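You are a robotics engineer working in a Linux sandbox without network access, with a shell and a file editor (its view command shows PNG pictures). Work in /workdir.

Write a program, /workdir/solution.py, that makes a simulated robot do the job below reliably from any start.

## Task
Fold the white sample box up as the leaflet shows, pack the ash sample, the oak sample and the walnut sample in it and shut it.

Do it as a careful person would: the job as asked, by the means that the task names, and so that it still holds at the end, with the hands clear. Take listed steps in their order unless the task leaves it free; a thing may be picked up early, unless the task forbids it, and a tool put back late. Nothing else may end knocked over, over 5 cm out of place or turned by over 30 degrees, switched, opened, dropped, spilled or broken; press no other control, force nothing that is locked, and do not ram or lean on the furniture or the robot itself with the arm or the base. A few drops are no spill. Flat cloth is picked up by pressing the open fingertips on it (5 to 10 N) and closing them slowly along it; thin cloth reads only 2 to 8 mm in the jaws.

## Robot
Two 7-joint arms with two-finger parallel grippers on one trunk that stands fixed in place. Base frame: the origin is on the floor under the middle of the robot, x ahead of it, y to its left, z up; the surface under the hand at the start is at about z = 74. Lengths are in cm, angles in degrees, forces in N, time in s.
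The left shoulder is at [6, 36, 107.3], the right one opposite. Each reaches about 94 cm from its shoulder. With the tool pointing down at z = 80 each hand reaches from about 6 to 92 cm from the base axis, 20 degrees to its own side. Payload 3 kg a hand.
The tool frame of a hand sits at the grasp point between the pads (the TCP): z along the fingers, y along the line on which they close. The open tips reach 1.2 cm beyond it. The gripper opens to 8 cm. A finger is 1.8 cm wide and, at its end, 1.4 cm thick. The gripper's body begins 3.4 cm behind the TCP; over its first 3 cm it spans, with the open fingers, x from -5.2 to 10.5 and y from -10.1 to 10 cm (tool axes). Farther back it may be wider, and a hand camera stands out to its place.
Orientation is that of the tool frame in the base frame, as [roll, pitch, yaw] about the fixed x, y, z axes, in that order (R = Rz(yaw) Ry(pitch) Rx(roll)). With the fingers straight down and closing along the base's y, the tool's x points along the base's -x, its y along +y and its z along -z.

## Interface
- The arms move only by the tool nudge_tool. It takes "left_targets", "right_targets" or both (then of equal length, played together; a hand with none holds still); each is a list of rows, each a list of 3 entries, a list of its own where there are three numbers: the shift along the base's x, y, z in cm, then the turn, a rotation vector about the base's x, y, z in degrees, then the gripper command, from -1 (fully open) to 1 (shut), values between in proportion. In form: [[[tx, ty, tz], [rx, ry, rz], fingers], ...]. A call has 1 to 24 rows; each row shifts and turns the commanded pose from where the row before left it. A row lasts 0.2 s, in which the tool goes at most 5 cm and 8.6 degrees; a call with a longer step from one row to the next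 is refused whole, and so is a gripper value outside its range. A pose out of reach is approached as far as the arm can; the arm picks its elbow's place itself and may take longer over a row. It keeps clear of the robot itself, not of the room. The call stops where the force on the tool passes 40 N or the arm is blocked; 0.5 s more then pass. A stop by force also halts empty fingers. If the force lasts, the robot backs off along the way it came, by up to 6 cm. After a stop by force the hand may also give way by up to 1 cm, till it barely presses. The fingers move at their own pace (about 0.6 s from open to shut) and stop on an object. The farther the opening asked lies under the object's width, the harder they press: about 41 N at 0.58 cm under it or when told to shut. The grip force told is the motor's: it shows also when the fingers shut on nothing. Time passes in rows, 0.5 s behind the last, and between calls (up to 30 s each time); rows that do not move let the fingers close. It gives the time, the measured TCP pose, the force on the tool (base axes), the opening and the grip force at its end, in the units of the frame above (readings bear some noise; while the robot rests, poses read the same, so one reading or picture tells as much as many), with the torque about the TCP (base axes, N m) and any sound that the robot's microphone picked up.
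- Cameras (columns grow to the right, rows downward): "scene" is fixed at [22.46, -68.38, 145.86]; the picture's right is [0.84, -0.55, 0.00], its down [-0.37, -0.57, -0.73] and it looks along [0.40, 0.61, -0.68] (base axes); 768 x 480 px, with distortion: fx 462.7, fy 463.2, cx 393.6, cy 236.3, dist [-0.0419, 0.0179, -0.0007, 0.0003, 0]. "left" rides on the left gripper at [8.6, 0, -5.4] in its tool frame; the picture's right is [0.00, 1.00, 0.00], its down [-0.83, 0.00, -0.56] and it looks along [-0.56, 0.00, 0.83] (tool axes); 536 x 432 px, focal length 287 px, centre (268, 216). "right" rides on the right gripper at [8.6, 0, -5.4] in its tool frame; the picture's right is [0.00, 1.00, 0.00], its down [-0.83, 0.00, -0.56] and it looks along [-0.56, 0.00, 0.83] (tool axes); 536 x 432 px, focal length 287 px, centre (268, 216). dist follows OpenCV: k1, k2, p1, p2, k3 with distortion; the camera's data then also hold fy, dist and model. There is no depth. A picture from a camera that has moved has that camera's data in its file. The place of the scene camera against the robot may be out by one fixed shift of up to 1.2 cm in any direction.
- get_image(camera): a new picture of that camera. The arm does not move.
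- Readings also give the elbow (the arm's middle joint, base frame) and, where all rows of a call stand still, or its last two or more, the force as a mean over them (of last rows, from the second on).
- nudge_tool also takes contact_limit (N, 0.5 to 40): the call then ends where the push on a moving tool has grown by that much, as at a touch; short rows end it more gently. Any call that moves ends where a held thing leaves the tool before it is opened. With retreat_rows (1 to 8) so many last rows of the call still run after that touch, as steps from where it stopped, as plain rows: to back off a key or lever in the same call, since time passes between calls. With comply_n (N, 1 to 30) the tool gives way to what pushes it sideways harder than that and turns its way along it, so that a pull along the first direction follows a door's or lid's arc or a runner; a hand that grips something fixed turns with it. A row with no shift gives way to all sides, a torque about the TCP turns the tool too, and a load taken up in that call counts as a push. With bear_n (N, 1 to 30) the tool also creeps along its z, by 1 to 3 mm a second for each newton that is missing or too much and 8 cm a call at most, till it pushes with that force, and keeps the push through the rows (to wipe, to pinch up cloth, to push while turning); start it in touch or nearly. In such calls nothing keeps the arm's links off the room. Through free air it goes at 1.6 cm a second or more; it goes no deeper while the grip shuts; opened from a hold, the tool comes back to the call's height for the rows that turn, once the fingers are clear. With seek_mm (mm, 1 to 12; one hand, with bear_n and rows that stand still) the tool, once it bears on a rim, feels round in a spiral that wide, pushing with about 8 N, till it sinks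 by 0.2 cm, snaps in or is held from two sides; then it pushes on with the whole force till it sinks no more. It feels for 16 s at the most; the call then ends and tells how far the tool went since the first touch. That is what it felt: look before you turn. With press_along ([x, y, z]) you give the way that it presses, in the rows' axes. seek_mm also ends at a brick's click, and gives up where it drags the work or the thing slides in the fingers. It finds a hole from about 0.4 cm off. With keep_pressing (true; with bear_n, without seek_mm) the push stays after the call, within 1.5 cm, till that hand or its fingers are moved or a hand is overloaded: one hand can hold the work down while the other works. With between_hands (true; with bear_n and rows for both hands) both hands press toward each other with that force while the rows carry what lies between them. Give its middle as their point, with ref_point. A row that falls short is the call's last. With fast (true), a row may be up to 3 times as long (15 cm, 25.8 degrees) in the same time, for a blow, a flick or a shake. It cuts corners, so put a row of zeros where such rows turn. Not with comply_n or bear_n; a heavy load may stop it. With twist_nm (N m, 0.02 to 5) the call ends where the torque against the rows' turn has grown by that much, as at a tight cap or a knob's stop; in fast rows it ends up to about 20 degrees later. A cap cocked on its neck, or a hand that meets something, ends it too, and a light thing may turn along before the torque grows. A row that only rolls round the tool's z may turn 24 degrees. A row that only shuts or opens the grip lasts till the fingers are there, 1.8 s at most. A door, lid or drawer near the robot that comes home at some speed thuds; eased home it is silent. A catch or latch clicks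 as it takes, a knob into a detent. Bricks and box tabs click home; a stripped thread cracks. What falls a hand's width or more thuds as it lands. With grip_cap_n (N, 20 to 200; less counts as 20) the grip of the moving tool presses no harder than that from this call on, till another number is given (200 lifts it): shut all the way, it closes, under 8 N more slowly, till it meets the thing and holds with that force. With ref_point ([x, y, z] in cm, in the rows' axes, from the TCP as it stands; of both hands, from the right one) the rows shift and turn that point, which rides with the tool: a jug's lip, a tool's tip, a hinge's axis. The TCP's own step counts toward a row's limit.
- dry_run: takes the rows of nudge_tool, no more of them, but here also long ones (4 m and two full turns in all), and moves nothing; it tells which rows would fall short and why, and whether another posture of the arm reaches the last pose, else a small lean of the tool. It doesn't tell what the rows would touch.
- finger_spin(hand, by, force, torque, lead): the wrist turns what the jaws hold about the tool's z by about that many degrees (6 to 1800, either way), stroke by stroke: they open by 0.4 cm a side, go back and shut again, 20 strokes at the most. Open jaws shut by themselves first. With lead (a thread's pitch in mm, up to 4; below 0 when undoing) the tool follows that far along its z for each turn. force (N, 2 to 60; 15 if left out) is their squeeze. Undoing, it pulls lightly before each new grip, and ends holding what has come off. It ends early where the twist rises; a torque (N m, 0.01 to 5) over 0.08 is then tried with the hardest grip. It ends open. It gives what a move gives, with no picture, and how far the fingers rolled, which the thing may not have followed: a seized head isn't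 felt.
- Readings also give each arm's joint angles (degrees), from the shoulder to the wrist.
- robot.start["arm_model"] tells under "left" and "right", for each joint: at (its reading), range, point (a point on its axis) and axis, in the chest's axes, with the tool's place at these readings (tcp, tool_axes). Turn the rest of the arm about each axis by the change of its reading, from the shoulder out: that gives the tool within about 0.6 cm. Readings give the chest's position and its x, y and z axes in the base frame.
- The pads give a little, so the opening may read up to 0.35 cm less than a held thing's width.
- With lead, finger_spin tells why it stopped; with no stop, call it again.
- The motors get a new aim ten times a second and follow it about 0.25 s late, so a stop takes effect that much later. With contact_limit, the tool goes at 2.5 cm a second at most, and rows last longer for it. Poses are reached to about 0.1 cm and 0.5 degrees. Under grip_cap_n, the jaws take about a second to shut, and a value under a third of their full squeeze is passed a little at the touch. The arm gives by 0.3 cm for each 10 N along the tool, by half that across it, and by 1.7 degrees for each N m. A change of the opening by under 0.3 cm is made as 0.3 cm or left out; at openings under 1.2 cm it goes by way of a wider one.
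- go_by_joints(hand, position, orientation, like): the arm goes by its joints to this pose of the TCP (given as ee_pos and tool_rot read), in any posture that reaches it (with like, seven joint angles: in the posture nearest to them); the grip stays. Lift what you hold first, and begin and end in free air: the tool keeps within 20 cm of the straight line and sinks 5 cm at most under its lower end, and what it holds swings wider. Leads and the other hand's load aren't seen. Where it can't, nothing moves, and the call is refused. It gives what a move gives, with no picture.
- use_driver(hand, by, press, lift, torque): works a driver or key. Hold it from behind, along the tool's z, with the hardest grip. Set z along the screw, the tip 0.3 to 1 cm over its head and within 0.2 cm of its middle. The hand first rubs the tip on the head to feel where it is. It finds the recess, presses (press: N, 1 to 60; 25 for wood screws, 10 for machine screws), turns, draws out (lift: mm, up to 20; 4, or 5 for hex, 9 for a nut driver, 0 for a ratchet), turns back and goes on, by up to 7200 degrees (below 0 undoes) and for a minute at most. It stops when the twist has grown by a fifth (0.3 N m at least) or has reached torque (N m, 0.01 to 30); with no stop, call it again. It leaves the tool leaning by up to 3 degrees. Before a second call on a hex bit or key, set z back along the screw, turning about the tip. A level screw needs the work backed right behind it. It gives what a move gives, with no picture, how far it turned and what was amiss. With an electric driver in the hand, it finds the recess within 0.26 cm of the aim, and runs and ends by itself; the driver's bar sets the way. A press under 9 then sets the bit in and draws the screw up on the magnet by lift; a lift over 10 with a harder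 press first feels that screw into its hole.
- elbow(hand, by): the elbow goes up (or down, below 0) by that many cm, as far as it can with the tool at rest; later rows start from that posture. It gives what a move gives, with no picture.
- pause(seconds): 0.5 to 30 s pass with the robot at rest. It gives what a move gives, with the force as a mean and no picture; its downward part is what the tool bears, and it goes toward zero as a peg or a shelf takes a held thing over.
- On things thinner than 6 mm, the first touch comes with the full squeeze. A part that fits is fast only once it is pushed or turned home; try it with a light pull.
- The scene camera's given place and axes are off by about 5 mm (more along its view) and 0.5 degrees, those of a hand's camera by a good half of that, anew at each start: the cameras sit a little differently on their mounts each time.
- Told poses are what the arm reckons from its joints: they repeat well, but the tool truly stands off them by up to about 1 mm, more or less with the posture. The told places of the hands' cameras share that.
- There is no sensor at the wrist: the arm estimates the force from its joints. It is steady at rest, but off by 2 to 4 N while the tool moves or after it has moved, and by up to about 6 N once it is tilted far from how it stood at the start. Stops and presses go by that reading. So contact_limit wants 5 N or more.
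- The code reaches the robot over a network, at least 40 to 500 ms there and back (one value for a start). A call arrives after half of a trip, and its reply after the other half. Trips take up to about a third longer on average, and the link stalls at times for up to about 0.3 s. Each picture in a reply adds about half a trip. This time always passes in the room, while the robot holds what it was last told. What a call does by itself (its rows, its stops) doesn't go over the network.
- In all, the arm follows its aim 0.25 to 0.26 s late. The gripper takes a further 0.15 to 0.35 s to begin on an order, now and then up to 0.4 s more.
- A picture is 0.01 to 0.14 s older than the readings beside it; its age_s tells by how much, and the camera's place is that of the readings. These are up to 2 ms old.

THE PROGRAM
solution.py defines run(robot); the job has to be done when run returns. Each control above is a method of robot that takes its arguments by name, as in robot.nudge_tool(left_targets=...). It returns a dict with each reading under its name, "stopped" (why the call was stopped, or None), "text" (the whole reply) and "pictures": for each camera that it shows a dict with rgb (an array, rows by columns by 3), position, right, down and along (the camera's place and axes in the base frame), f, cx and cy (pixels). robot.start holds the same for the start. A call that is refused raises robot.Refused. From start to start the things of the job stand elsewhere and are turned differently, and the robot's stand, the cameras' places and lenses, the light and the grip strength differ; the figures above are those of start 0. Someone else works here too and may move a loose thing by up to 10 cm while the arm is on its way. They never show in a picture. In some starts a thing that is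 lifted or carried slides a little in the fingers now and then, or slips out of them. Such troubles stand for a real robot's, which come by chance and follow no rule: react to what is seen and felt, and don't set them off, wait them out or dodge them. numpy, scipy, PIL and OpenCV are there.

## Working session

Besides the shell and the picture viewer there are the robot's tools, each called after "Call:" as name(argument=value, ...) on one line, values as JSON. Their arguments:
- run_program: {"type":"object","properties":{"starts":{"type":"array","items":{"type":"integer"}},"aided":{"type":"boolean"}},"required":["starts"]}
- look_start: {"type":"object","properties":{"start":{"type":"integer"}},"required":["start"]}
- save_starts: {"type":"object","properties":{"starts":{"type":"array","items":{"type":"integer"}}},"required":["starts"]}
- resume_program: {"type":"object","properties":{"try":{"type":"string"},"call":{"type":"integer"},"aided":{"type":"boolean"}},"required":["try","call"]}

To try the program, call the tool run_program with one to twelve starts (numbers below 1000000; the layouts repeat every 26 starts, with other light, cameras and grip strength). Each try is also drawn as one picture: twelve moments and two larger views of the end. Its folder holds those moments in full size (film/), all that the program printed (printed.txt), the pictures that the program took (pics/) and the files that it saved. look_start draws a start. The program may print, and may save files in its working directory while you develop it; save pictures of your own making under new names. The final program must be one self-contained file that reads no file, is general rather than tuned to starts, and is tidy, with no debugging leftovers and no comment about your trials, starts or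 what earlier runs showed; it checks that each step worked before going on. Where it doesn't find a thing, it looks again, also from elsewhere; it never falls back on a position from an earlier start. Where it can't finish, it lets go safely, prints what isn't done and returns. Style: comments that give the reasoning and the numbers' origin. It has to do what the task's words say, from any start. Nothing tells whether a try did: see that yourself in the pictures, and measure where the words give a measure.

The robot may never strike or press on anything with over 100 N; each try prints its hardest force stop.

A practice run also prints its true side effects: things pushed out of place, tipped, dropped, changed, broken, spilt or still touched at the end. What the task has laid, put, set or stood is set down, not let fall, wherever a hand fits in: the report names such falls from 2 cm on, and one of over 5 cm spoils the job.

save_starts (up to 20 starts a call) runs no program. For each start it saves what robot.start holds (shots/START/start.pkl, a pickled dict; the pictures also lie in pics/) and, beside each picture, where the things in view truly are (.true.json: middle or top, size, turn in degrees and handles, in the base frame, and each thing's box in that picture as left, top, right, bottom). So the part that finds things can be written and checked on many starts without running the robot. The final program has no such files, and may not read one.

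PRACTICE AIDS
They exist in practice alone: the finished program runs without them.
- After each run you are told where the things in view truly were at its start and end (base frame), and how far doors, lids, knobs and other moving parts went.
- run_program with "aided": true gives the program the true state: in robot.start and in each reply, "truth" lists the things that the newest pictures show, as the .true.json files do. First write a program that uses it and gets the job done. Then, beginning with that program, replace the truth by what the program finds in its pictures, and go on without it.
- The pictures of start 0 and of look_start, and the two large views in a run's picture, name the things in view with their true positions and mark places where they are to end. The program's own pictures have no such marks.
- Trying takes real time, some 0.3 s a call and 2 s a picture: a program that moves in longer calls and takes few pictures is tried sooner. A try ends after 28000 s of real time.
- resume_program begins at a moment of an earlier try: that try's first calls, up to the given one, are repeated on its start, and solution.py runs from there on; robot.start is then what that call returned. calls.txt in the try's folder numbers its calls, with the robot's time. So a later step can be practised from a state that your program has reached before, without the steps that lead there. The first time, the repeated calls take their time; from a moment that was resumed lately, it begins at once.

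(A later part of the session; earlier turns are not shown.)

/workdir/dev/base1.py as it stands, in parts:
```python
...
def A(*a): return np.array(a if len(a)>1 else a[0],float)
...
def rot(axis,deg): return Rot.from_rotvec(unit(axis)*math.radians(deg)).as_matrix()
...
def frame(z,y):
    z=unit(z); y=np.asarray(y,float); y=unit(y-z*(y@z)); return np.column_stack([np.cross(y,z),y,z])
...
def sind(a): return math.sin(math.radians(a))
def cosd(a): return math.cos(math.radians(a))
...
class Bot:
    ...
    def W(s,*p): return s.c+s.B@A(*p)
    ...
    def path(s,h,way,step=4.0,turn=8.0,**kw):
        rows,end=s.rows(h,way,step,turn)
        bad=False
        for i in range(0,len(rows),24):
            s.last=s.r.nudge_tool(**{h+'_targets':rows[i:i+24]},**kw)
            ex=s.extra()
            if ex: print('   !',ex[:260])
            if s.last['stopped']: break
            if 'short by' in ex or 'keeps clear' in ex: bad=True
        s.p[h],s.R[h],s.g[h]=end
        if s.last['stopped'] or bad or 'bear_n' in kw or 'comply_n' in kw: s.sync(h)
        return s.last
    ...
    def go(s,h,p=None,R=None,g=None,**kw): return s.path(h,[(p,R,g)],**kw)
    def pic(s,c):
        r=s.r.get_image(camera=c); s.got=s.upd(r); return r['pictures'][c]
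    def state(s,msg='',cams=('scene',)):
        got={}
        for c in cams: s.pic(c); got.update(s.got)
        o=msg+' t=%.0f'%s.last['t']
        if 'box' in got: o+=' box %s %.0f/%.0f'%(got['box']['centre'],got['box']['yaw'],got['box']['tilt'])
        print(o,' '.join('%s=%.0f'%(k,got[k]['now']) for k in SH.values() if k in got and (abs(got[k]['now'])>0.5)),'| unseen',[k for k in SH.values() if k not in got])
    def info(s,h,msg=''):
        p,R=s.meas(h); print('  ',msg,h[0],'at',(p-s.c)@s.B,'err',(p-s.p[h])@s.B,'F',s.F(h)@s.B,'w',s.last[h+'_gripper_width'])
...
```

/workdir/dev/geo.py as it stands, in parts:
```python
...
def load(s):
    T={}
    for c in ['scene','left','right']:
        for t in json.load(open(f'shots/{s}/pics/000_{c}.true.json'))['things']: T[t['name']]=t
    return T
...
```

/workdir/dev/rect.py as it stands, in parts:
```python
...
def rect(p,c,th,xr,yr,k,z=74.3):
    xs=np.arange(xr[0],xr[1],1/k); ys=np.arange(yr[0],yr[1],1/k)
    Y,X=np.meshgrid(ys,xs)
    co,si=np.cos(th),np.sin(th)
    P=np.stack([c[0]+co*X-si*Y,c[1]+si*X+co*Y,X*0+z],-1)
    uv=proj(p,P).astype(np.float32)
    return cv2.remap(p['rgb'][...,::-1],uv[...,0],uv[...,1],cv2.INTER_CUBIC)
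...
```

Call:
run_program(starts=[6], aided=true)

```text
start 6: the program ran to its end; ended at 25 s after 22 calls; force stops 0; side effects: sample box is still touched; picture: runs/006_start6/film.png
truly, at the start (base frame, cm): white sample box middle [62.7, -19.0, 74.1], turned -180.0 degrees; ash sample middle [53.1, 11.3, 74.8], turned 50.0 degrees; white sample box inside top [62.7, -19.2, 74.3], turned -180.0 degrees; oak sample middle [63.4, 10.4, 74.8], turned -90.0 degrees; walnut sample middle [82.8, 11.3, 74.8], turned -127.0 degrees; white sample box inner wall middle [62.6, -2.3, 74.1], turned to -0.0 degrees (shut 90.0, open 0.0); white sample box right back ear middle [51.2, -30.1, 74.1], turned to 0.0 degrees (shut 90.0, open 0.0); white sample box right side middle [51.1, -19.1, 74.1], turned to 0.0 degrees (shut 90.0, open 0.0); white sample box wall top middle [62.6, -5.1, 74.1], turned to -0.0 degrees (shut 90.0, open 0.0); white sample box back wall middle [62.8, -30.1, 74.1], turned to -0.0 degrees (shut 90.0, open 0.0); white sample box front wall middle [62.6, -7.9, 74.1], turned to -0.0 degrees (shut 90.0, open 0.0); white sample box right front ear middle [51.0, -7.8, 74.1], turned to -0.0 degrees (shut 90.0, open 0.0); white sample box right lid wing middle [52.2, -41.1, 74.1], turned to 0.0 degrees (shut 90.0, open 0.0); white sample box lid middle [62.8, -40.7, 74.1], turned to 0.0 degrees (shut 90.0, open 0.0); white sample box left back ear middle [74.3, -30.0, 74.1], turned to 0.0 degrees (shut 90.0, open 0.0); white sample box left side middle [74.3, -18.9, 74.1], turned to 0.0 degrees (shut 90.0, open 0.0)
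truly, at the end (base frame, cm): white sample box middle [62.8, -19.0, 74.1], turned -180.0 degrees; ash sample middle [53.1, 11.3, 74.8], turned 50.0 degrees; white sample box inside top [62.8, -19.2, 74.3], turned -180.0 degrees; oak sample middle [63.4, 10.4, 74.8], turned -90.0 degrees; white sample box front wall middle [62.7, -7.9, 74.1], turned to 0.0 degrees (shut 90.0, open 0.0); white sample box left side middle [74.4, -19.0, 74.1], turned to 0.0 degrees (shut 90.0, open 0.0); white sample box wall top middle [62.7, -5.1, 74.2], turned to -0.0 degrees (shut 90.0, open 0.0); white sample box left back ear middle [74.4, -30.1, 74.2], turned to 0.0 degrees (shut 90.0, open 0.0); white sample box back wall middle [62.8, -30.2, 74.1], turned to 0.0 degrees (shut 90.0, open 0.0); white sample box inner wall middle [62.7, -2.4, 74.2], turned to -0.0 degrees (shut 90.0, open 0.0); white sample box left front ear middle [74.3, -7.7, 74.2], turned to 0.0 degrees (shut 90.0, open 0.0); white sample box right front ear middle [51.1, -7.9, 74.1], turned to 0.0 degrees (shut 90.0, open 0.0); white sample box right side middle [51.1, -19.1, 74.1], turned to 0.0 degrees (shut 90.0, open 0.0); white sample box left lid wing middle [73.5, -41.0, 74.1], turned to 0.0 degrees (shut 90.0, open 0.0); white sample box lid middle [62.9, -40.8, 74.1], turned to -0.0 degrees (shut 90.0, open 0.0); white sample box right back ear middle [51.2, -30.2, 74.2], turned to 0.0 degrees (shut 90.0, open 0.0)
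truly, parts that move: white sample box inner wall turns from 90 (shut) to 0 (open) degrees: -0 at the start, -0 to -0 on the way, -0 at the end; white sample box right back ear turns from 90 (shut) to 0 (open) degrees: 0 at the start, 0 to 0 on the way, 0 at the end; white sample box right side turns from 90 (shut) to 0 (open) degrees: 0 at the start, 0 to 0 on the way, 0 at the end; white sample box wall top turns from 90 (shut) to 0 (open) degrees: -0 at the start, -0 to -0 on the way, -0 at the end; white sample box back wall turns from 90 (shut) to 0 (open) degrees: -0 at the start, -0 to -0 on the way, 0 at the end; white sample box front wall turns from 90 (shut) to 0 (open) degrees: -0 at the start, -0 to -0 on the way, 0 at the end; white sample box right front ear turns from 90 (shut) to 0 (open) degrees: -0 at the start, -0 to -0 on the way, 0 at the end; white sample box right lid wing turns from 90 (shut) to 0 (open) degrees: 0 at the start, 0 to 0 on the way, 0 at the end
   ! stopped in row 7 (left hand): the force on the tool changed by as much as was asked; the commanded pose now lies on the row's line, as far along as the tool got
   touch l at [0.07 5.91 1.78] err [0. 0. 0.] F [-2.6 -0.1 -1.1] w 0.0
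   press l at [0.08 5.9  1.76] err [0. 0. 0.] F [-4.   0.7  8.6] w 0.0
   ! stopped in row 11 (right hand): the force on the tool changed by as much as was asked; the commanded pose now lies on the row's line, as far along as the tool got
   touch r at [10.76 -4.03  1.35] err [0. 0. 0.] F [-0.8 -1.5 -1.6] w 7.99
   up r at [10.72 -4.    1.51] err [-0.04  0.03  0.01] F [-0.7 -1.5 -2.4] w 7.99
   ! stopped in row 9 (right hand): the force on the tool changed by as much as was asked; the commanded pose now lies on the row's line, as far along as the tool got
   edge r at [10.09 -4.02  1.59] err [0. 0. 0.] F [-0.8 -0.5 -0.5] w 7.99
edge t=18 box [62.7, -19.0, 74.1] -180/0  | unseen ['RBE', 'RW', 'FL']
   lift r at [ 9.33 -4.05  1.94] err [0. 0. 0.] F [ 1.  -0.2 -1. ] w 7.99
lift t=20 box [62.7, -19.0, 74.1] -180/0  | unseen ['RBE', 'RW', 'FL']
   lift r at [ 8.67 -4.04  2.44] err [0. 0. 0.] F [ 1.2 -0.7 -1.2] w 7.99
lift t=21 box [62.8, -19.0, 74.1] -180/0  | unseen ['RBE', 'RW', 'FL']
   lift r at [ 7.99 -4.05  2.91] err [0. 0. 0.] F [ 0.3 -0.  -1.6] w 7.99
lift t=23 box [62.8, -19.0, 74.1] -180/0  | unseen ['RBE', 'RW', 'FL']
   lift r at [ 7.28 -4.01  3.43] err [0. 0. 0.] F [ 1.5 -1.3 -1.6] w 7.99
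lift t=25 box [62.8, -19.0, 74.1] -180/0  | unseen ['RBE', 'RW', 'FL']
```

```bash
cd /workdir; cat > dev/t1.py <<'EOF'
def run(robot):
    b=Bot(robot); B=b.B
    RL=B@rot(X,-25)@frame(-Z,X)
    b.go('right',b.W(10.6,-8,15),B@rot(Y,2.5)@frame(-Z,-X))
    b.go('left',b.W(0,12,15),RL,g=1)
    b.go('left',b.W(0,6,3))
    b.go('left',b.W(0,6,0.5),contact_limit=8,step=0.3); b.info('left','touch')
    b.path('left',[(None,)]*8,bear_n=18,keep_pressing=True,press_along=[0,0,-1]); b.info('left','press')
    b.go('right',b.W(10.6,-4,3))
    b.go('right',b.W(10.6,-4,0.5),contact_limit=5,step=0.2); b.info('right','touch')
    b.go('right',b.p['right']+0.08*Z); b.info('right','up')
    b.go('right',b.p['right']-B@X*1.5,contact_limit=6,step=0.1); b.info('right','edge')
    b.path('right',[(None,)]*8,bear_n=8,press_along=list(-B@X),keep_pressing=True); b.info('right','bear')
    b.state('edge')
    for i in range(4):
        b.path('right',[(None,)]*3+[(b.p['right']+0.5*Z,)],bear_n=8,press_along=list(-B@X),step=0.1,keep_pressing=True); b.info('right','lift')
        b.state('lift',('scene',)); b.info('left')
EOF
cat dev/base1.py dev/t1.py > solution.py
```

```text
(no output)
```

Call:
run_program(starts=[6], aided=true)

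```text
start 6: the program ran to its end; ended at 30 s after 19 calls; force stops 0; side effects: sample box is still touched; picture: runs/007_start6/film.png
truly, at the start (base frame, cm): white sample box middle [62.7, -19.0, 74.1], turned -180.0 degrees; ash sample middle [53.1, 11.3, 74.8], turned 50.0 degrees; white sample box inside top [62.7, -19.2, 74.3], turned -180.0 degrees; oak sample middle [63.4, 10.4, 74.8], turned -90.0 degrees; walnut sample middle [82.8, 11.3, 74.8], turned -127.0 degrees; white sample box inner wall middle [62.6, -2.3, 74.1], turned to -0.0 degrees (shut 90.0, open 0.0); white sample box right back ear middle [51.2, -30.1, 74.1], turned to 0.0 degrees (shut 90.0, open 0.0); white sample box right side middle [51.1, -19.1, 74.1], turned to 0.0 degrees (shut 90.0, open 0.0); white sample box wall top middle [62.6, -5.1, 74.1], turned to -0.0 degrees (shut 90.0, open 0.0); white sample box back wall middle [62.8, -30.1, 74.1], turned to -0.0 degrees (shut 90.0, open 0.0); white sample box front wall middle [62.6, -7.9, 74.1], turned to -0.0 degrees (shut 90.0, open 0.0); white sample box right front ear middle [51.0, -7.8, 74.1], turned to -0.0 degrees (shut 90.0, open 0.0); white sample box right lid wing middle [52.2, -41.1, 74.1], turned to 0.0 degrees (shut 90.0, open 0.0); white sample box lid middle [62.8, -40.7, 74.1], turned to 0.0 degrees (shut 90.0, open 0.0); white sample box left back ear middle [74.3, -30.0, 74.1], turned to 0.0 degrees (shut 90.0, open 0.0); white sample box left side middle [74.3, -18.9, 74.1], turned to 0.0 degrees (shut 90.0, open 0.0)
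truly, at the end (base frame, cm): white sample box middle [62.7, -19.2, 74.1], turned 180.0 degrees; ash sample middle [53.1, 11.3, 74.8], turned 50.0 degrees; white sample box inside top [62.7, -19.3, 74.3], turned 180.0 degrees; oak sample middle [63.4, 10.4, 74.8], turned -90.0 degrees; walnut sample middle [82.8, 11.3, 74.8], turned -127.0 degrees; white sample box front wall middle [62.8, -8.0, 74.1], turned to 0.0 degrees (shut 90.0, open 0.0); white sample box left side middle [74.3, -19.3, 74.1], turned to 0.0 degrees (shut 90.0, open 0.0); white sample box wall top middle [62.8, -5.2, 74.2], turned to -0.0 degrees (shut 90.0, open 0.0); white sample box left back ear middle [74.2, -30.3, 74.2], turned to 0.0 degrees (shut 90.0, open 0.0); white sample box inner wall middle [62.9, -2.5, 74.2], turned to -0.0 degrees (shut 90.0, open 0.0); white sample box back wall middle [62.6, -30.3, 74.1], turned to 0.0 degrees (shut 90.0, open 0.0); white sample box left front ear middle [74.4, -8.0, 74.1], turned to 0.0 degrees (shut 90.0, open 0.0); white sample box right front ear middle [51.2, -7.8, 74.2], turned to 0.0 degrees (shut 90.0, open 0.0); white sample box right side middle [51.1, -19.1, 74.1], turned to 0.0 degrees (shut 90.0, open 0.0); white sample box left lid wing middle [73.1, -41.3, 74.2], turned to 0.0 degrees (shut 90.0, open 0.0); white sample box lid middle [62.5, -40.9, 74.1], turned to -0.0 degrees (shut 90.0, open 0.0)
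truly, parts that move: white sample box inner wall turns from 90 (shut) to 0 (open) degrees: -0 at the start, -0 to -0 on the way, -0 at the end; white sample box right back ear turns from 90 (shut) to 0 (open) degrees: 0 at the start, 0 to 0 on the way, 0 at the end; white sample box right side turns from 90 (shut) to 0 (open) degrees: 0 at the start, 0 to 0 on the way, 0 at the end; white sample box wall top turns from 90 (shut) to 0 (open) degrees: -0 at the start, -0 to -0 on the way, -0 at the end; white sample box back wall turns from 90 (shut) to 0 (open) degrees: -0 at the start, -0 to -0 on the way, 0 at the end; white sample box front wall turns from 90 (shut) to 0 (open) degrees: -0 at the start, -0 to -0 on the way, 0 at the end; white sample box right front ear turns from 90 (shut) to 0 (open) degrees: -0 at the start, -0 to -0 on the way, 0 at the end; white sample box right lid wing turns from 90 (shut) to 0 (open) degrees: 0 at the start, 0 to 0 on the way, 0 at the end
   ! stopped in row 6 (left hand): the force on the tool changed by as much as was asked; the commanded pose now lies on the row's line, as far along as the tool got
   touch l at [0.02 6.01 1.78] err [0. 0. 0.] F [-2.  -0.1 -1.9] w 0.0
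   press l at [0.11 5.94 1.75] err [0. 0. 0.] F [-8.5  4.2 19. ] w 0.0
   ! stopped in row 12 (right hand): the force on the tool changed by as much as was asked; the commanded pose now lies on the row's line, as far along as the tool got
   touch r at [10.5  -4.08  1.33] err [0. 0. 0.] F [-0.6 -1.6 -0.7] w 7.99
   up r at [10.5  -4.08  1.33] err [ 0.    0.   -0.08] F [-0.6 -1.6 -0.7] w 7.99
   ! stopped in row 7 (right hand): the force on the tool changed by as much as was asked; the commanded pose now lies on the row's line, as far along as the tool got
   edge r at [10.16 -4.06  1.39] err [0. 0. 0.] F [ 0.7 -0.7 -1.6] w 7.99
   bear r at [10.   -4.2   1.48] err [0. 0. 0.] F [ 8.3 -1.8 -2.2] w 7.99
edge t=21 box [62.8, -19.1, 74.1] 180/0 LS=2 | unseen ['RBE', 'RW', 'FL']
   lift r at [ 9.88 -4.13  1.86] err [0. 0. 0.] F [ 6.3 -2.4 -3.2] w 7.99
lift t=23 box [62.7, -19.1, 74.1] 180/0 LS=6 | unseen ['RBE', 'RW', 'FL']
    l at [0.12 5.95 1.73] err [ 0.01 -0.09 -0.02] F [-8.7  3.5 19. ] w 0.0
   lift r at [ 9.87 -4.17  2.34] err [0. 0. 0.] F [ 8.6 -3.2 -4.7] w 7.99
lift t=25 box [62.7, -19.2, 74.1] 180/0 LS=12 | unseen ['RBE', 'RW', 'FL']
    l at [0.11 6.04 1.73] err [ 0.   -0.1  -0.02] F [-9.   3.1 19.2] w 0.0
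   lift r at [ 9.26 -3.88  2.87] err [0. 0. 0.] F [-0.3 -0.8 -2.1] w 7.99
lift t=28 box [62.7, -19.2, 74.1] 180/0  | unseen ['RBE', 'RW', 'FL']
    l at [0.12 6.03 1.73] err [ 0.01 -0.11 -0.02] F [-7.7  2.  16.7] w 0.0
   lift r at [ 7.31 -3.83  3.37] err [0. 0. 0.] F [ 0.2 -0.5 -2.7] w 7.99
lift t=30 box [62.7, -19.2, 74.1] 180/0  | unseen ['RBE', 'RW', 'FL']
    l at [0.12 6.03 1.73] err [ 0.01 -0.11 -0.02] F [-6.1  0.9 17.7] w 0.0
```

```bash
cd /workdir; cat > dev/t1.py <<'EOF'
def run(robot):
    b=Bot(robot); B=b.B
    RL=B@rot(X,-25)@frame(-Z,X)
    b.go('right',b.W(10.6,-8,15),B@rot(Y,2.5)@frame(-Z,-X))
    b.go('left',b.W(3,12,15),RL,g=1)
    b.go('left',b.W(3,6,3))
    b.go('left',b.W(3,6,0.5),contact_limit=8,step=0.3); b.info('left','touch')
    b.path('left',[(None,)]*8,bear_n=28,keep_pressing=True,press_along=[0,0,-1]); b.info('left','press')
    b.go('right',b.W(10.6,-5,3))
    b.go('right',b.W(10.6,-5,0.5),contact_limit=5,step=0.2); b.info('right','touch')
    b.go('right',b.p['right']-B@X*1.5,contact_limit=6,step=0.1); b.info('right','edge')
    b.path('right',[(None,)]*8,bear_n=16,press_along=list(-B@X),keep_pressing=True); b.info('right','bear')
    L=4.95
    arc=lambda a:B@A(L*cosd(a),0,L*sind(a))
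    for a0,a1 in ((0,15),(15,30),(30,45),(45,60)):
        p=b.p['right']
        b.path('right',[(p+arc(a)-arc(a0),) for a in np.linspace(a0,a1,5)[1:]],bear_n=16,press_along=list(-arc((a0+a1)/2)/L),keep_pressing=True); b.info('right','lift')
        b.state('lift',('scene',)); b.info('left')
    b.go('right',b.p['right']+A(1,0,4)); b.info('right'); b.state('free')
    robot.pause(seconds=10); b.state('10 s')
EOF
cat dev/base1.py dev/t1.py > solution.py
```

```text
(no output)
```

Call:
run_program(starts=[6], aided=true)

```text
start 6: the program ran to its end; ended at 38 s after 21 calls; force stops 0; side effects: sample box is still touched; picture: runs/008_start6/film.png
truly, at the start (base frame, cm): white sample box middle [62.7, -19.0, 74.1], turned -180.0 degrees; ash sample middle [53.1, 11.3, 74.8], turned 50.0 degrees; white sample box inside top [62.7, -19.2, 74.3], turned -180.0 degrees; oak sample middle [63.4, 10.4, 74.8], turned -90.0 degrees; walnut sample middle [82.8, 11.3, 74.8], turned -127.0 degrees; white sample box inner wall middle [62.6, -2.3, 74.1], turned to -0.0 degrees (shut 90.0, open 0.0); white sample box right back ear middle [51.2, -30.1, 74.1], turned to 0.0 degrees (shut 90.0, open 0.0); white sample box right side middle [51.1, -19.1, 74.1], turned to 0.0 degrees (shut 90.0, open 0.0); white sample box wall top middle [62.6, -5.1, 74.1], turned to -0.0 degrees (shut 90.0, open 0.0); white sample box back wall middle [62.8, -30.1, 74.1], turned to -0.0 degrees (shut 90.0, open 0.0); white sample box front wall middle [62.6, -7.9, 74.1], turned to -0.0 degrees (shut 90.0, open 0.0); white sample box right front ear middle [51.0, -7.8, 74.1], turned to -0.0 degrees (shut 90.0, open 0.0); white sample box right lid wing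 middle [52.2, -41.1, 74.1], turned to 0.0 degrees (shut 90.0, open 0.0); white sample box lid middle [62.8, -40.7, 74.1], turned to 0.0 degrees (shut 90.0, open 0.0); white sample box left back ear middle [74.3, -30.0, 74.1], turned to 0.0 degrees (shut 90.0, open 0.0); white sample box left side middle [74.3, -18.9, 74.1], turned to 0.0 degrees (shut 90.0, open 0.0)
truly, at the end (base frame, cm): white sample box middle [62.4, -18.9, 74.1], turned 177.0 degrees; ash sample middle [53.1, 11.3, 74.8], turned 50.0 degrees; white sample box inside top [62.4, -19.1, 74.3], turned 177.0 degrees; oak sample middle [63.4, 10.4, 74.8], turned -90.0 degrees; walnut sample middle [82.8, 11.3, 74.8], turned -127.0 degrees; white sample box front wall middle [63.0, -7.8, 74.1], turned to 0.0 degrees (shut 90.0, open 0.0); white sample box wall top middle [63.2, -5.0, 74.2], turned to -0.0 degrees (shut 90.0, open 0.0); white sample box left front ear middle [74.3, -8.3, 75.3], turned to -0.1 degrees (shut 90.0, open 0.0); white sample box left side middle [73.7, -19.5, 75.3], turned to 28.2 degrees (shut 90.0, open 0.0); white sample box left back ear middle [73.1, -30.6, 75.3], turned to 0.0 degrees (shut 90.0, open 0.0); white sample box inner wall middle [63.3, -2.3, 74.2], turned to -0.0 degrees (shut 90.0, open 0.0); white sample box back wall middle [61.8, -30.0, 74.2], turned to 0.0 degrees (shut 90.0, open 0.0); white sample box right front ear middle [51.4, -7.1, 74.2], turned to 0.0 degrees (shut 90.0, open 0.0); white sample box right side middle [50.8, -18.3, 74.2], turned to 0.0 degrees (shut 90.0, open 0.0); white sample box left lid wing middle [71.8, -41.5, 74.2], turned to 0.0 degrees (shut 90.0, open 0.0); white sample box lid middle [61.3, -40.6, 74.2], turned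 to -0.0 degrees (shut 90.0, open 0.0)
truly, parts that move: white sample box inner wall turns from 90 (shut) to 0 (open) degrees: -0 at the start, -0 to -0 on the way, -0 at the end; white sample box right back ear turns from 90 (shut) to 0 (open) degrees: 0 at the start, 0 to 0 on the way, 0 at the end; white sample box right side turns from 90 (shut) to 0 (open) degrees: 0 at the start, 0 to 0 on the way, 0 at the end; white sample box wall top turns from 90 (shut) to 0 (open) degrees: -0 at the start, -0 to -0 on the way, -0 at the end; white sample box back wall turns from 90 (shut) to 0 (open) degrees: -0 at the start, -0 to 0.1 on the way, 0 at the end; white sample box front wall turns from 90 (shut) to 0 (open) degrees: -0 at the start, -0 to -0 on the way, 0 at the end; white sample box right front ear turns from 90 (shut) to 0 (open) degrees: -0 at the start, -0 to -0 on the way, 0 at the end; white sample box right lid wing turns from 90 (shut) to 0 (open) degrees: 0 at the start, 0 to 0 on the way, 0 at the end
   ! stopped in row 8 (left hand): the force on the tool changed by as much as was asked; the commanded pose now lies on the row's line, as far along as the tool got
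   touch l at [3.08 5.97 1.78] err [0. 0. 0.] F [-2.  -0.4 -1. ] w 0.0
   press l at [3.17 5.93 1.72] err [0. 0. 0.] F [-11.8   5.5  26.9] w 0.0
   ! stopped in row 11 (right hand): the force on the tool changed by as much as was asked; the commanded pose now lies on the row's line, as far along as the tool got
   touch r at [10.51 -5.05  1.32] err [0. 0. 0.] F [-1.6 -1.   1.2] w 7.99
   ! stopped in row 5 (right hand): the force on the tool changed by as much as was asked; the commanded pose now lies on the row's line, as far along as the tool got
   edge r at [10.16 -5.06  1.29] err [0. 0. 0.] F [-0.9 -0.5  0.3] w 7.99
   bear r at [ 9.6  -5.4   1.54] err [0. 0. 0.] F [12.5 -3.5 -1.5] w 7.99
   lift r at [ 9.22 -5.51  2.72] err [0. 0. 0.] F [14.7 -6.6 -2.8] w 7.99
lift t=21 box [62.4, -18.9, 74.1] 177/0 LS=18 | unseen ['RBE', 'RW', 'FL']
    l at [3.09 5.95 1.73] err [-0.07 -0.05  0.01] F [-12.7    3.44  27.  ] w 0.0
   lift r at [ 9.   -5.14  4.13] err [0. 0. 0.] F [10.86 -6.64  2.3 ] w 7.99
lift t=23 box [62.3, -18.9, 74.1] 177/0 LS=36 | unseen ['RBE', 'RW', 'FL']
    l at [3.17 5.97 1.73] err [-0.09 -0.03  0.01] F [-14.99   5.12  29.3 ] w 0.0
   lift r at [ 8.04 -5.15  5.19] err [0. 0. 0.] F [13.39 -7.01  8.2 ] w 7.99
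lift t=24 box [62.3, -18.9, 74.1] 177/0 LS=54 | unseen ['RBE', 'RW', 'FL']
    l at [3.17 5.97 1.73] err [-0.09 -0.03  0.01] F [-13.52   3.9   27.6 ] w 0.0
   lift r at [ 6.19 -4.84  5.03] err [0. 0. 0.] F [ 0.06 -1.2  -0.4 ] w 7.99
lift t=26 box [62.3, -18.9, 74.1] 177/0 LS=28 | unseen ['RBE', 'RW', 'FL']
    l at [3.19 5.97 1.73] err [-0.07 -0.04  0.01] F [-12.23   4.07  26.5 ] w 0.0
    r at [ 7.01 -4.82  8.82] err [-0.18 -0.03 -0.21] F [-0.92  0.35  0.2 ] w 7.99
free t=27 box [62.4, -18.9, 74.1] 177/0 LS=28 | unseen ['RBE', 'RW', 'FL']
10 s t=27 box [62.4, -18.9, 74.1] 177/0 LS=28 | unseen ['RBE', 'RW', 'FL']
```

```bash
cd /workdir; tail -3 runs/008_start6/calls.txt; cat > dev/t1.py <<'EOF'
def run(robot):
    b=Bot(robot); b.state('start'); B=b.B
    L=4.95
    R=B@frame(-Z,-X)
    def tcp(a,d=0.9,out=0.0): return b.W(9.15+L*cosd(a)+0.15*sind(a)+out-4,-5,0.15+L*sind(a)-d+1.2)
    b.go('right',b.W(11,-5,8),R)
    b.go('right',b.W(11,-5,3))
    cur=28
    for goal in (75,90,105,120,135,150):
        b.go('right',tcp(cur,out=0.6))
        b.path('right',[(tcp(a,out=-0.15),) for a in np.linspace(cur,goal,8)],step=0.5); b.info('right','at %d'%goal)
        b.state('held')
        b.path('right',[(tcp(a,out=0.6),) for a in np.linspace(goal,goal-50,5)],step=1); b.info('right')
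        b.state('free'); cur=b.T['LS']['now']
EOF
cat dev/base1.py dev/t1.py > solution.py
```

```text
19 27.2 s get_image
20 37.9 s pause
21 37.9 s get_image
```

Call:
resume_program(try="008_start6", call=21, aided=true)

```text
start 6: the program ran to its end; ended at 82 s after 33 calls; force stops 1, the hardest at 40 N; side effects: sample box is still touched; sample box left side is still touched; picture: runs/009_start6/film.png
truly, at the start (base frame, cm): white sample box middle [62.7, -19.0, 74.1], turned -180.0 degrees; ash sample middle [53.1, 11.3, 74.8], turned 50.0 degrees; white sample box inside top [62.7, -19.2, 74.3], turned -180.0 degrees; oak sample middle [63.4, 10.4, 74.8], turned -90.0 degrees; walnut sample middle [82.8, 11.3, 74.8], turned -127.0 degrees; white sample box inner wall middle [62.6, -2.3, 74.1], turned to -0.0 degrees (shut 90.0, open 0.0); white sample box right back ear middle [51.2, -30.1, 74.1], turned to 0.0 degrees (shut 90.0, open 0.0); white sample box right side middle [51.1, -19.1, 74.1], turned to 0.0 degrees (shut 90.0, open 0.0); white sample box wall top middle [62.6, -5.1, 74.1], turned to -0.0 degrees (shut 90.0, open 0.0); white sample box back wall middle [62.8, -30.1, 74.1], turned to -0.0 degrees (shut 90.0, open 0.0); white sample box front wall middle [62.6, -7.9, 74.1], turned to -0.0 degrees (shut 90.0, open 0.0); white sample box right front ear middle [51.0, -7.8, 74.1], turned to -0.0 degrees (shut 90.0, open 0.0); white sample box right lid wing middle [52.2, -41.1, 74.1], turned to 0.0 degrees (shut 90.0, open 0.0); white sample box lid middle [62.8, -40.7, 74.1], turned to 0.0 degrees (shut 90.0, open 0.0); white sample box left back ear middle [74.3, -30.0, 74.1], turned to 0.0 degrees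 (shut 90.0, open 0.0); white sample box left side middle [74.3, -18.9, 74.1], turned to 0.0 degrees (shut 90.0, open 0.0)
truly, at the end (base frame, cm): white sample box middle [60.0, -7.2, 74.1], turned 110.0 degrees; ash sample middle [53.1, 11.3, 74.8], turned 50.0 degrees; white sample box inside top [59.9, -7.3, 74.3], turned 110.0 degrees; oak sample middle [67.8, 14.0, 74.8], turned -46.0 degrees; walnut sample middle [82.8, 11.3, 74.8], turned -127.0 degrees; white sample box left side middle [62.9, -15.2, 76.5], turned to 105.9 degrees (shut 90.0, open 0.0); white sample box left back ear middle [52.5, -19.0, 76.5], turned to 0.0 degrees (shut 90.0, open 0.0); white sample box left front ear middle [73.6, -11.9, 76.7], turned to -11.3 degrees (shut 90.0, open 0.0); white sample box front wall middle [70.5, -3.4, 74.2], turned to 0.1 degrees (shut 90.0, open 0.0); white sample box back wall middle [49.6, -11.0, 74.2], turned to 0.1 degrees (shut 90.0, open 0.0); white sample box wall top middle [73.1, -2.5, 74.2], turned to 0.0 degrees (shut 90.0, open 0.0); white sample box inner wall middle [75.7, -1.6, 74.2], turned to 0.0 degrees (shut 90.0, open 0.0); white sample box left lid wing middle [42.9, -24.7, 74.2], turned to 0.1 degrees (shut 90.0, open 0.0); white sample box lid middle [39.6, -14.6, 74.1], turned to -0.2 degrees (shut 90.0, open 0.0); white sample box right side middle [56.1, 3.7, 74.2], turned to 0.1 degrees (shut 90.0, open 0.0); white sample box right front ear middle [66.6, 7.5, 74.2], turned to 0.7 degrees (shut 90.0, open 0.0)
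truly, parts that move: white sample box inner wall turns from 90 (shut) to 0 (open) degrees: -0 at the start, -0 to -0 on the way, 0 at the end; white sample box right back ear turns from 90 (shut) to 0 (open) degrees: 0 at the start, 0 to 0 on the way, 0 at the end; white sample box right side turns from 90 (shut) to 0 (open) degrees: 0 at the start, 0 to 0.1 on the way, 0.1 at the end; white sample box wall top turns from 90 (shut) to 0 (open) degrees: -0 at the start, -0 to -0 on the way, 0 at the end; white sample box back wall turns from 90 (shut) to 0 (open) degrees: -0 at the start, -0.6 to 0.1 on the way, 0.1 at the end; white sample box front wall turns from 90 (shut) to 0 (open) degrees: -0 at the start, -0 to 1.1 on the way, 0.1 at the end; white sample box right front ear turns from 90 (shut) to 0 (open) degrees: -0 at the start, -0 to 0.8 on the way, 0.7 at the end; white sample box right lid wing turns from 90 (shut) to 0 (open) degrees: 0 at the start, 0 to 0 on the way, 0 at the end
start t=38 box [62.4, -18.9, 74.1] 177/0 LS=28 | unseen ['RBE', 'RW', 'FL']
   at 75 r at [ 6.7  -5.17  5.1 ] err [ 0.27 -0.17 -0.13] F [ 9.37 -1.11 -4.4 ] w 7.99
held t=46 box [62.3, -18.9, 74.2] 176/0 LS=69 LFE=-11 | unseen ['RBE', 'RW', 'FL']
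    r at [10.36 -5.05  2.48] err [ 0.06 -0.05 -0.06] F [-2.15 -0.85  0.3 ] w 7.99
free t=48 box [62.3, -18.9, 74.1] 176/0 LS=33 LFE=-1 | unseen ['RBE', 'RW', 'FL']
   at 90 r at [ 5.6  -5.26  5.4 ] err [ 0.45 -0.26  0.  ] F [10.36 -3.39 -2.5 ] w 7.99
held t=53 box [61.9, -18.5, 74.2] 172/0 LS=76 LFE=-17 BW=-1 | unseen ['RBE', 'RW', 'FL']
    r at [ 9.69 -5.    3.56] err [ 0.05 -0.   -0.07] F [-1.59 -3.05  0.7 ] w 7.99
free t=55 box [61.9, -18.5, 74.1] 172/0 LS=38 LFE=-3 | unseen ['RBE', 'RW', 'FL']
   at 105 r at [ 4.34 -5.29  5.42] err [ 0.47 -0.29  0.19] F [11.98 -4.78  1.6 ] w 7.99
held t=60 box [61.2, -17.7, 74.2] 166/0 LS=86 LFE=-31 | unseen ['RBE', 'RW', 'FL']
    r at [ 8.8  -4.97  4.4 ] err [ 0.09  0.03 -0.1 ] F [-1.96 -0.39 -0.3 ] w 7.99
free t=62 box [61.0, -17.5, 74.1] 164/0 LS=70 LFE=-12 | unseen ['RBE', 'RW', 'FL']
   at 120 r at [ 3.3  -5.22  5.21] err [ 0.64 -0.22  0.47] F [10.72 -4.    6.8 ] w 7.99
held t=67 box [60.1, -15.7, 74.1] 153/0 LS=90 LFE=-26 RFE=1 FW=1 | unseen ['RBE', 'RW', 'FL']
    r at [ 7.65 -4.98  5.  ] err [ 0.07  0.02 -0.1 ] F [-2.23 -0.46  1.1 ] w 7.99
free t=70 box [59.8, -14.2, 74.1] 146/0 LS=74 LFE=-1 RFE=1 FW=1 | unseen ['RBE', 'RW', 'FL']
   at 135 r at [ 2.39 -4.84  4.79] err [0.78 0.16 0.84] F [10.38 -1.8  14.9 ] w 7.99
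held t=74 box [59.5, -11.7, 74.1] 132/0 LS=112 LFE=-23 RFE=1 FW=1 | unseen ['RBE', 'RW', 'FL']
   ! stopped in row 3 (left hand): the force on the tool passed its limit at 40 N (the readings are from after the stop); the commanded pose is now the measured one
    r at [ 4.54 -5.42  4.6 ] err [0. 0. 0.] F [ 2.44 -2.07  1.7 ] w 7.99
free t=76 box [59.3, -10.2, 74.1] 125/0 LS=106 LFE=-11 RFE=1 | unseen ['RBE', 'RW', 'FL']
   at 150 r at [ 3.57 -5.14  4.98] err [ 2.78 -0.14  2.06] F [ 4.76 -2.97  1.  ] w 7.99
held t=80 box [60.0, -7.2, 74.1] 110/0 LS=106 LFE=-11 RFE=1 | unseen ['RBE', 'RW', 'FL']
   ! right hand out of reach, approached as far as the arm can: row 1 (row 1: the arm would meet the other arm; short by 0.8 cm and 0.0 degrees)
    r at [ 7.36 -5.72  4.98] err [0. 0. 0.] F [ 5.33 -1.73  1.1 ] w 7.99
free t=81 box [60.0, -7.2, 74.1] 110/0 LS=106 LFE=-11 RFE=1 | unseen ['RBE', 'RW', 'FL']
```

```bash
cd /workdir; cat >> dev/base1.py <<'EOF'
STILL=[(None,)]
def press(b,h,p,R,g,n=25,high=6):
    b.go(h,p+Z*high,R,g); b.go(h,p+Z*2.6)
    b.go(h,p,contact_limit=8,step=0.3)
    b.path(h,STILL*8,bear_n=n,keep_pressing=True,press_along=[0,0,-1])
def lift(b,h,edge,out,R,L=4.95,upto=50,n=16):
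    # edge: world point of the panel's edge; out: unit vector from hinge to edge
    ax=np.cross(Z,out)
    b.go(h,edge+Z*7-out*3.4,rot(ax,2.5)@R,-1); b.go(h,edge+Z*2.3-out*3.4)
    b.go(h,edge+Z*0.5-out*3.4,contact_limit=5,step=0.2)
    b.go(h,b.p[h]-out*1.5,contact_limit=6,step=0.1)
    b.path(h,STILL*8,bear_n=n,press_along=list(-out),keep_pressing=True)
    arc=lambda a:L*(out*cosd(a)+Z*sind(a))
    q=np.linspace(0,upto,4)
    for a0,a1 in zip(q,q[1:]):
        p=b.p[h]
        b.path(h,[(p+arc(a)-arc(a0),) for a in np.linspace(a0,a1,5)[1:]],bear_n=n,press_along=list(-arc((a0+a1)/2)/L),keep_pressing=True)
    b.go(h,b.p[h]+out*2.5)
EOF
sed -i "s/if ex: print('   !',ex\[:260\])/if ex and 'as was asked' not in ex: print('   !',ex[:200])/" dev/base1.py
cat > dev/t1.py <<'EOF'
def run(robot):
    b=Bot(robot); B=b.B
    R=B@rot(X,12)@frame(-Z,-X)
    b.go('right',b.W(10.6,-10,15),R)
    b.go('left',b.W(-3.5,10,20),B@rot(X,-12)@frame(-Z,X))
    press(b,'left',b.W(-3.5,4,0.5),None,-1,28)
    lift(b,'right',b.W(14.1,-4.5,0),B@X,B@rot(X,0)@frame(-Z,-X))
    b.state('lifted'); B=b.B
    L=4.95
    def tcp(a,d=0.9,out=0.0): return b.W(9.15+L*cosd(a)+0.15*sind(a)+out-4,-4.5,0.15+L*sind(a)-d+1.2)
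    cur=b.T['LS']['now']
    b.go('right',None,R)
    for goal in (90,110,130,150,165):
        b.go('right',tcp(cur,out=0.6))
        b.path('right',[(tcp(a,out=-0.3),) for a in np.linspace(cur,goal,8)],step=0.7); b.info('right','at %d'%goal)
        b.state('held')
        b.path('right',[(tcp(a,out=0.8),) for a in np.linspace(goal,goal*0.45,6)],step=1.5)
        b.state('free'); cur=b.T['LS']['now']
EOF
cat dev/base1.py dev/t1.py > solution.py
```

```text
(no output)
```

Call:
run_program(starts=[10], aided=true)

```text
start 10: the program ran to its end; ended at 66 s after 42 calls; force stops 5, the hardest at 40 N; side effects: none; picture: runs/010_start10/film.png
truly, at the start (base frame, cm): white sample box middle [52.4, -2.3, 74.1], turned 164.0 degrees; ash sample middle [82.0, 19.7, 74.8], turned 18.0 degrees; white sample box inside top [52.3, -2.4, 74.3], turned 164.0 degrees; oak sample middle [59.0, 27.0, 74.8], turned -86.0 degrees; walnut sample middle [70.5, 22.2, 74.8], turned -104.0 degrees; white sample box back wall middle [49.3, -12.9, 74.1], turned to -0.0 degrees (shut 90.0, open 0.0); white sample box right back ear middle [38.2, -9.7, 74.1], turned to 0.0 degrees (shut 90.0, open 0.0); white sample box right side middle [41.2, 1.0, 74.1], turned to -0.0 degrees (shut 90.0, open 0.0); white sample box left back ear middle [60.4, -16.1, 74.1], turned to 0.0 degrees (shut 90.0, open 0.0); white sample box left side middle [63.5, -5.5, 74.1], turned to 0.0 degrees (shut 90.0, open 0.0); white sample box lid middle [46.3, -23.1, 74.1], turned to -0.0 degrees (shut 90.0, open 0.0); white sample box front wall middle [55.5, 8.4, 74.1], turned to -0.0 degrees (shut 90.0, open 0.0); white sample box right lid wing middle [36.1, -20.5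, 74.1], turned to 0.0 degrees (shut 90.0, open 0.0); white sample box right front ear middle [44.4, 11.8, 74.1], turned to -0.0 degrees (shut 90.0, open 0.0); white sample box wall top middle [56.3, 11.1, 74.1], turned to -0.0 degrees (shut 90.0, open 0.0); white sample box left lid wing middle [56.4, -26.4, 74.1], turned to 0.0 degrees (shut 90.0, open 0.0)
truly, at the end (base frame, cm): white sample box middle [50.5, -1.7, 74.1], turned 164.0 degrees; ash sample middle [82.0, 19.7, 74.8], turned 18.0 degrees; white sample box inside top [50.4, -1.9, 74.3], turned 164.0 degrees; oak sample middle [59.0, 27.0, 74.8], turned -86.0 degrees; walnut sample middle [70.5, 22.2, 74.8], turned -104.0 degrees; white sample box front wall middle [53.6, 9.0, 74.2], turned to 0.0 degrees (shut 90.0, open 0.0); white sample box left side middle [61.6, -5.0, 74.4], turned to 6.0 degrees (shut 90.0, open 0.0); white sample box left back ear middle [58.5, -15.6, 74.4], turned to 0.7 degrees (shut 90.0, open 0.0); white sample box wall top middle [54.4, 11.6, 74.2], turned to -0.0 degrees (shut 90.0, open 0.0); white sample box back wall middle [47.4, -12.4, 74.1], turned to -0.0 degrees (shut 90.0, open 0.0); white sample box right side middle [39.3, 1.6, 74.2], turned to 0.3 degrees (shut 90.0, open 0.0); white sample box right front ear middle [42.5, 12.4, 74.2], turned to 0.0 degrees (shut 90.0, open 0.0); white sample box inner wall middle [55.2, 14.3, 74.2], turned to -0.0 degrees (shut 90.0, open 0.0); white sample box left front ear middle [64.8, 5.8, 74.4], turned to 0.6 degrees (shut 90.0, open 0.0); white sample box right back ear middle [36.2, -9.1, 74.2], turned to 0.2 degrees (shut 90.0, open 0.0); leaflet middle [89.4, -16.3, 87.3], turned -109.0 degrees
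truly, parts that move: white sample box back wall turns from 90 (shut) to 0 (open) degrees: -0 at the start, -0 to 0.2 on the way, -0 at the end; white sample box right back ear turns from 90 (shut) to 0 (open) degrees: 0 at the start, 0 to 0.2 on the way, 0.2 at the end; white sample box right side turns from 90 (shut) to 0 (open) degrees: -0 at the start, -0 to 0.3 on the way, 0.3 at the end; white sample box left back ear turns from 90 (shut) to 0 (open) degrees: 0 at the start, 0 to 1.1 on the way, 0.7 at the end; white sample box left side turns from 90 (shut) to 0 (open) degrees: 0 at the start, 0 to 19.2 on the way, 6 at the end; white sample box lid turns from 90 (shut) to 0 (open) degrees: -0 at the start, -0 to -0 on the way, -0 at the end; white sample box front wall turns from 90 (shut) to 0 (open) degrees: -0 at the start, -0 to -0 on the way, 0 at the end; white sample box right lid wing turns from 90 (shut) to 0 (open) degrees: 0 at the start, 0 to 0 on the way, 0 at the end
   ! the right forearm leant on something, up to 7 N
lifted t=26 box [52.4, -2.3, 74.1] 163/0 LS=8 | unseen ['LID', 'RW', 'FL']
   ! stopped in row 1 (right hand): the force on the tool passed its limit at 40 N (the readings are from after the stop); the commanded pose is now the measured one
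   at 90 r at [ 4.95 -4.48  5.3 ] err [-0.05  0.02 -0.1 ] F [-1.71 -1.25  1.6 ] w 8.01
held t=31 box [52.4, -2.3, 74.1] 163/0 LS=6 LFE=1 LBE=1 | unseen ['LW', 'RW', 'FL']
free t=33 box [52.4, -2.3, 74.1] 163/0 LS=6 LFE=1 LBE=1 | unseen ['LID', 'RW', 'FL']
   ! stopped in row 1 (right hand): the force on the tool passed its limit at 40 N (the readings are from after the stop); the commanded pose is now the measured one
   at 110 r at [ 3.19 -4.49  5.06] err [-0.1   0.01 -0.04] F [-2.64 -1.64  1.4 ] w 8.01
held t=38 box [51.6, -2.2, 74.1] 163/0 LS=7 LFE=1 LBE=1 | unseen ['LW', 'RW', 'FL']
free t=40 box [51.6, -2.2, 74.1] 163/0 LS=7 LFE=1 LBE=1 | unseen ['LID', 'RW', 'FL']
   ! stopped in row 1 (right hand): the force on the tool passed its limit at 40 N (the readings are from after the stop); the commanded pose is now the measured one
   at 130 r at [ 1.77 -4.43  4.27] err [-0.01  0.07  0.03] F [-0.5   0.27  0.1 ] w 8.01
held t=46 box [51.0, -1.9, 74.1] 164/0 LS=7 LFE=1 LBE=1 | unseen ['LW', 'RW', 'FL']
free t=48 box [51.0, -1.9, 74.1] 164/0 LS=7 LFE=1 LBE=1 | unseen ['LID', 'RW', 'FL']
   ! stopped in row 2 (right hand): the force on the tool passed its limit at 40 N (the readings are from after the stop); the commanded pose is now the measured one
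   at 150 r at [ 0.66 -4.54  2.91] err [ 0.02 -0.04 -0.02] F [-1.56 -1.07  3.3 ] w 8.01
held t=55 box [50.4, -1.7, 74.1] 164/0 LS=8 LFE=1 LBE=1 | unseen ['LW', 'RW', 'FL']
free t=57 box [50.4, -1.7, 74.1] 164/0 LS=8 LFE=1 LBE=1 | unseen ['LID', 'RW', 'FL']
   ! stopped in row 2 (right hand): the force on the tool passed its limit at 40 N (the readings are from after the stop); the commanded pose is now the measured one
   at 165 r at [ 0.09 -4.54  1.78] err [-0.01 -0.04  0.05] F [-2.57 -3.02  5.5 ] w 7.98
held t=63 box [50.2, -1.7, 74.1] 164/0 LS=6 LFE=1 LBE=1 | unseen ['LW', 'RW', 'FL']
free t=66 box [50.5, -1.7, 74.1] 164/0 LS=6 LFE=1 LBE=1 | unseen ['LID', 'RW', 'FL']
```

```bash
cd /workdir; cat > dev/top.py <<'EOF'
import sys; sys.path.insert(0,'dev')
from rect import *
import pickle
ims=[]
k=2.2
for s in range(26):
    d=pickle.load(open(f'shots/{s}/start.pkl','rb'))
    im=rect(d['pictures']['scene'],(0,0),0,(25,125),(-70,65),k,z=74)
    for c in ('left','right'):
        p=d['pictures'][c]; h=rect(p,(0,0),0,(25,125),(-70,65),k,z=74)
        q=dict(p); q['rgb']=np.full_like(p['rgb'],255); q['rgb'][295:]=0
        m=rect(q,(0,0),0,(25,125),(-70,65),k,z=74)[...,0]>250
        im[m]=h[m]
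    im=im[::-1,::-1].copy()
    for x in (40,60,80): cv2.line(im,(0,int((125-x)*k)),(im.shape[1],int((125-x)*k)),(255,0,0),1)
    cv2.line(im,(int(65*k),0),(int(65*k),im.shape[0]),(255,0,0),1)
    cv2.putText(im,str(s),(3,18),0,.7,(0,0,255),2); ims.append(im)
ims+=[ims[0]*0]*4
cv2.imwrite('v/a.png',np.vstack([np.hstack(ims[i:i+6]) for i in range(0,30,6)]))
EOF
python3 dev/top.py; pip list 2>/dev/null | head -30
```

```text
(no output)
```

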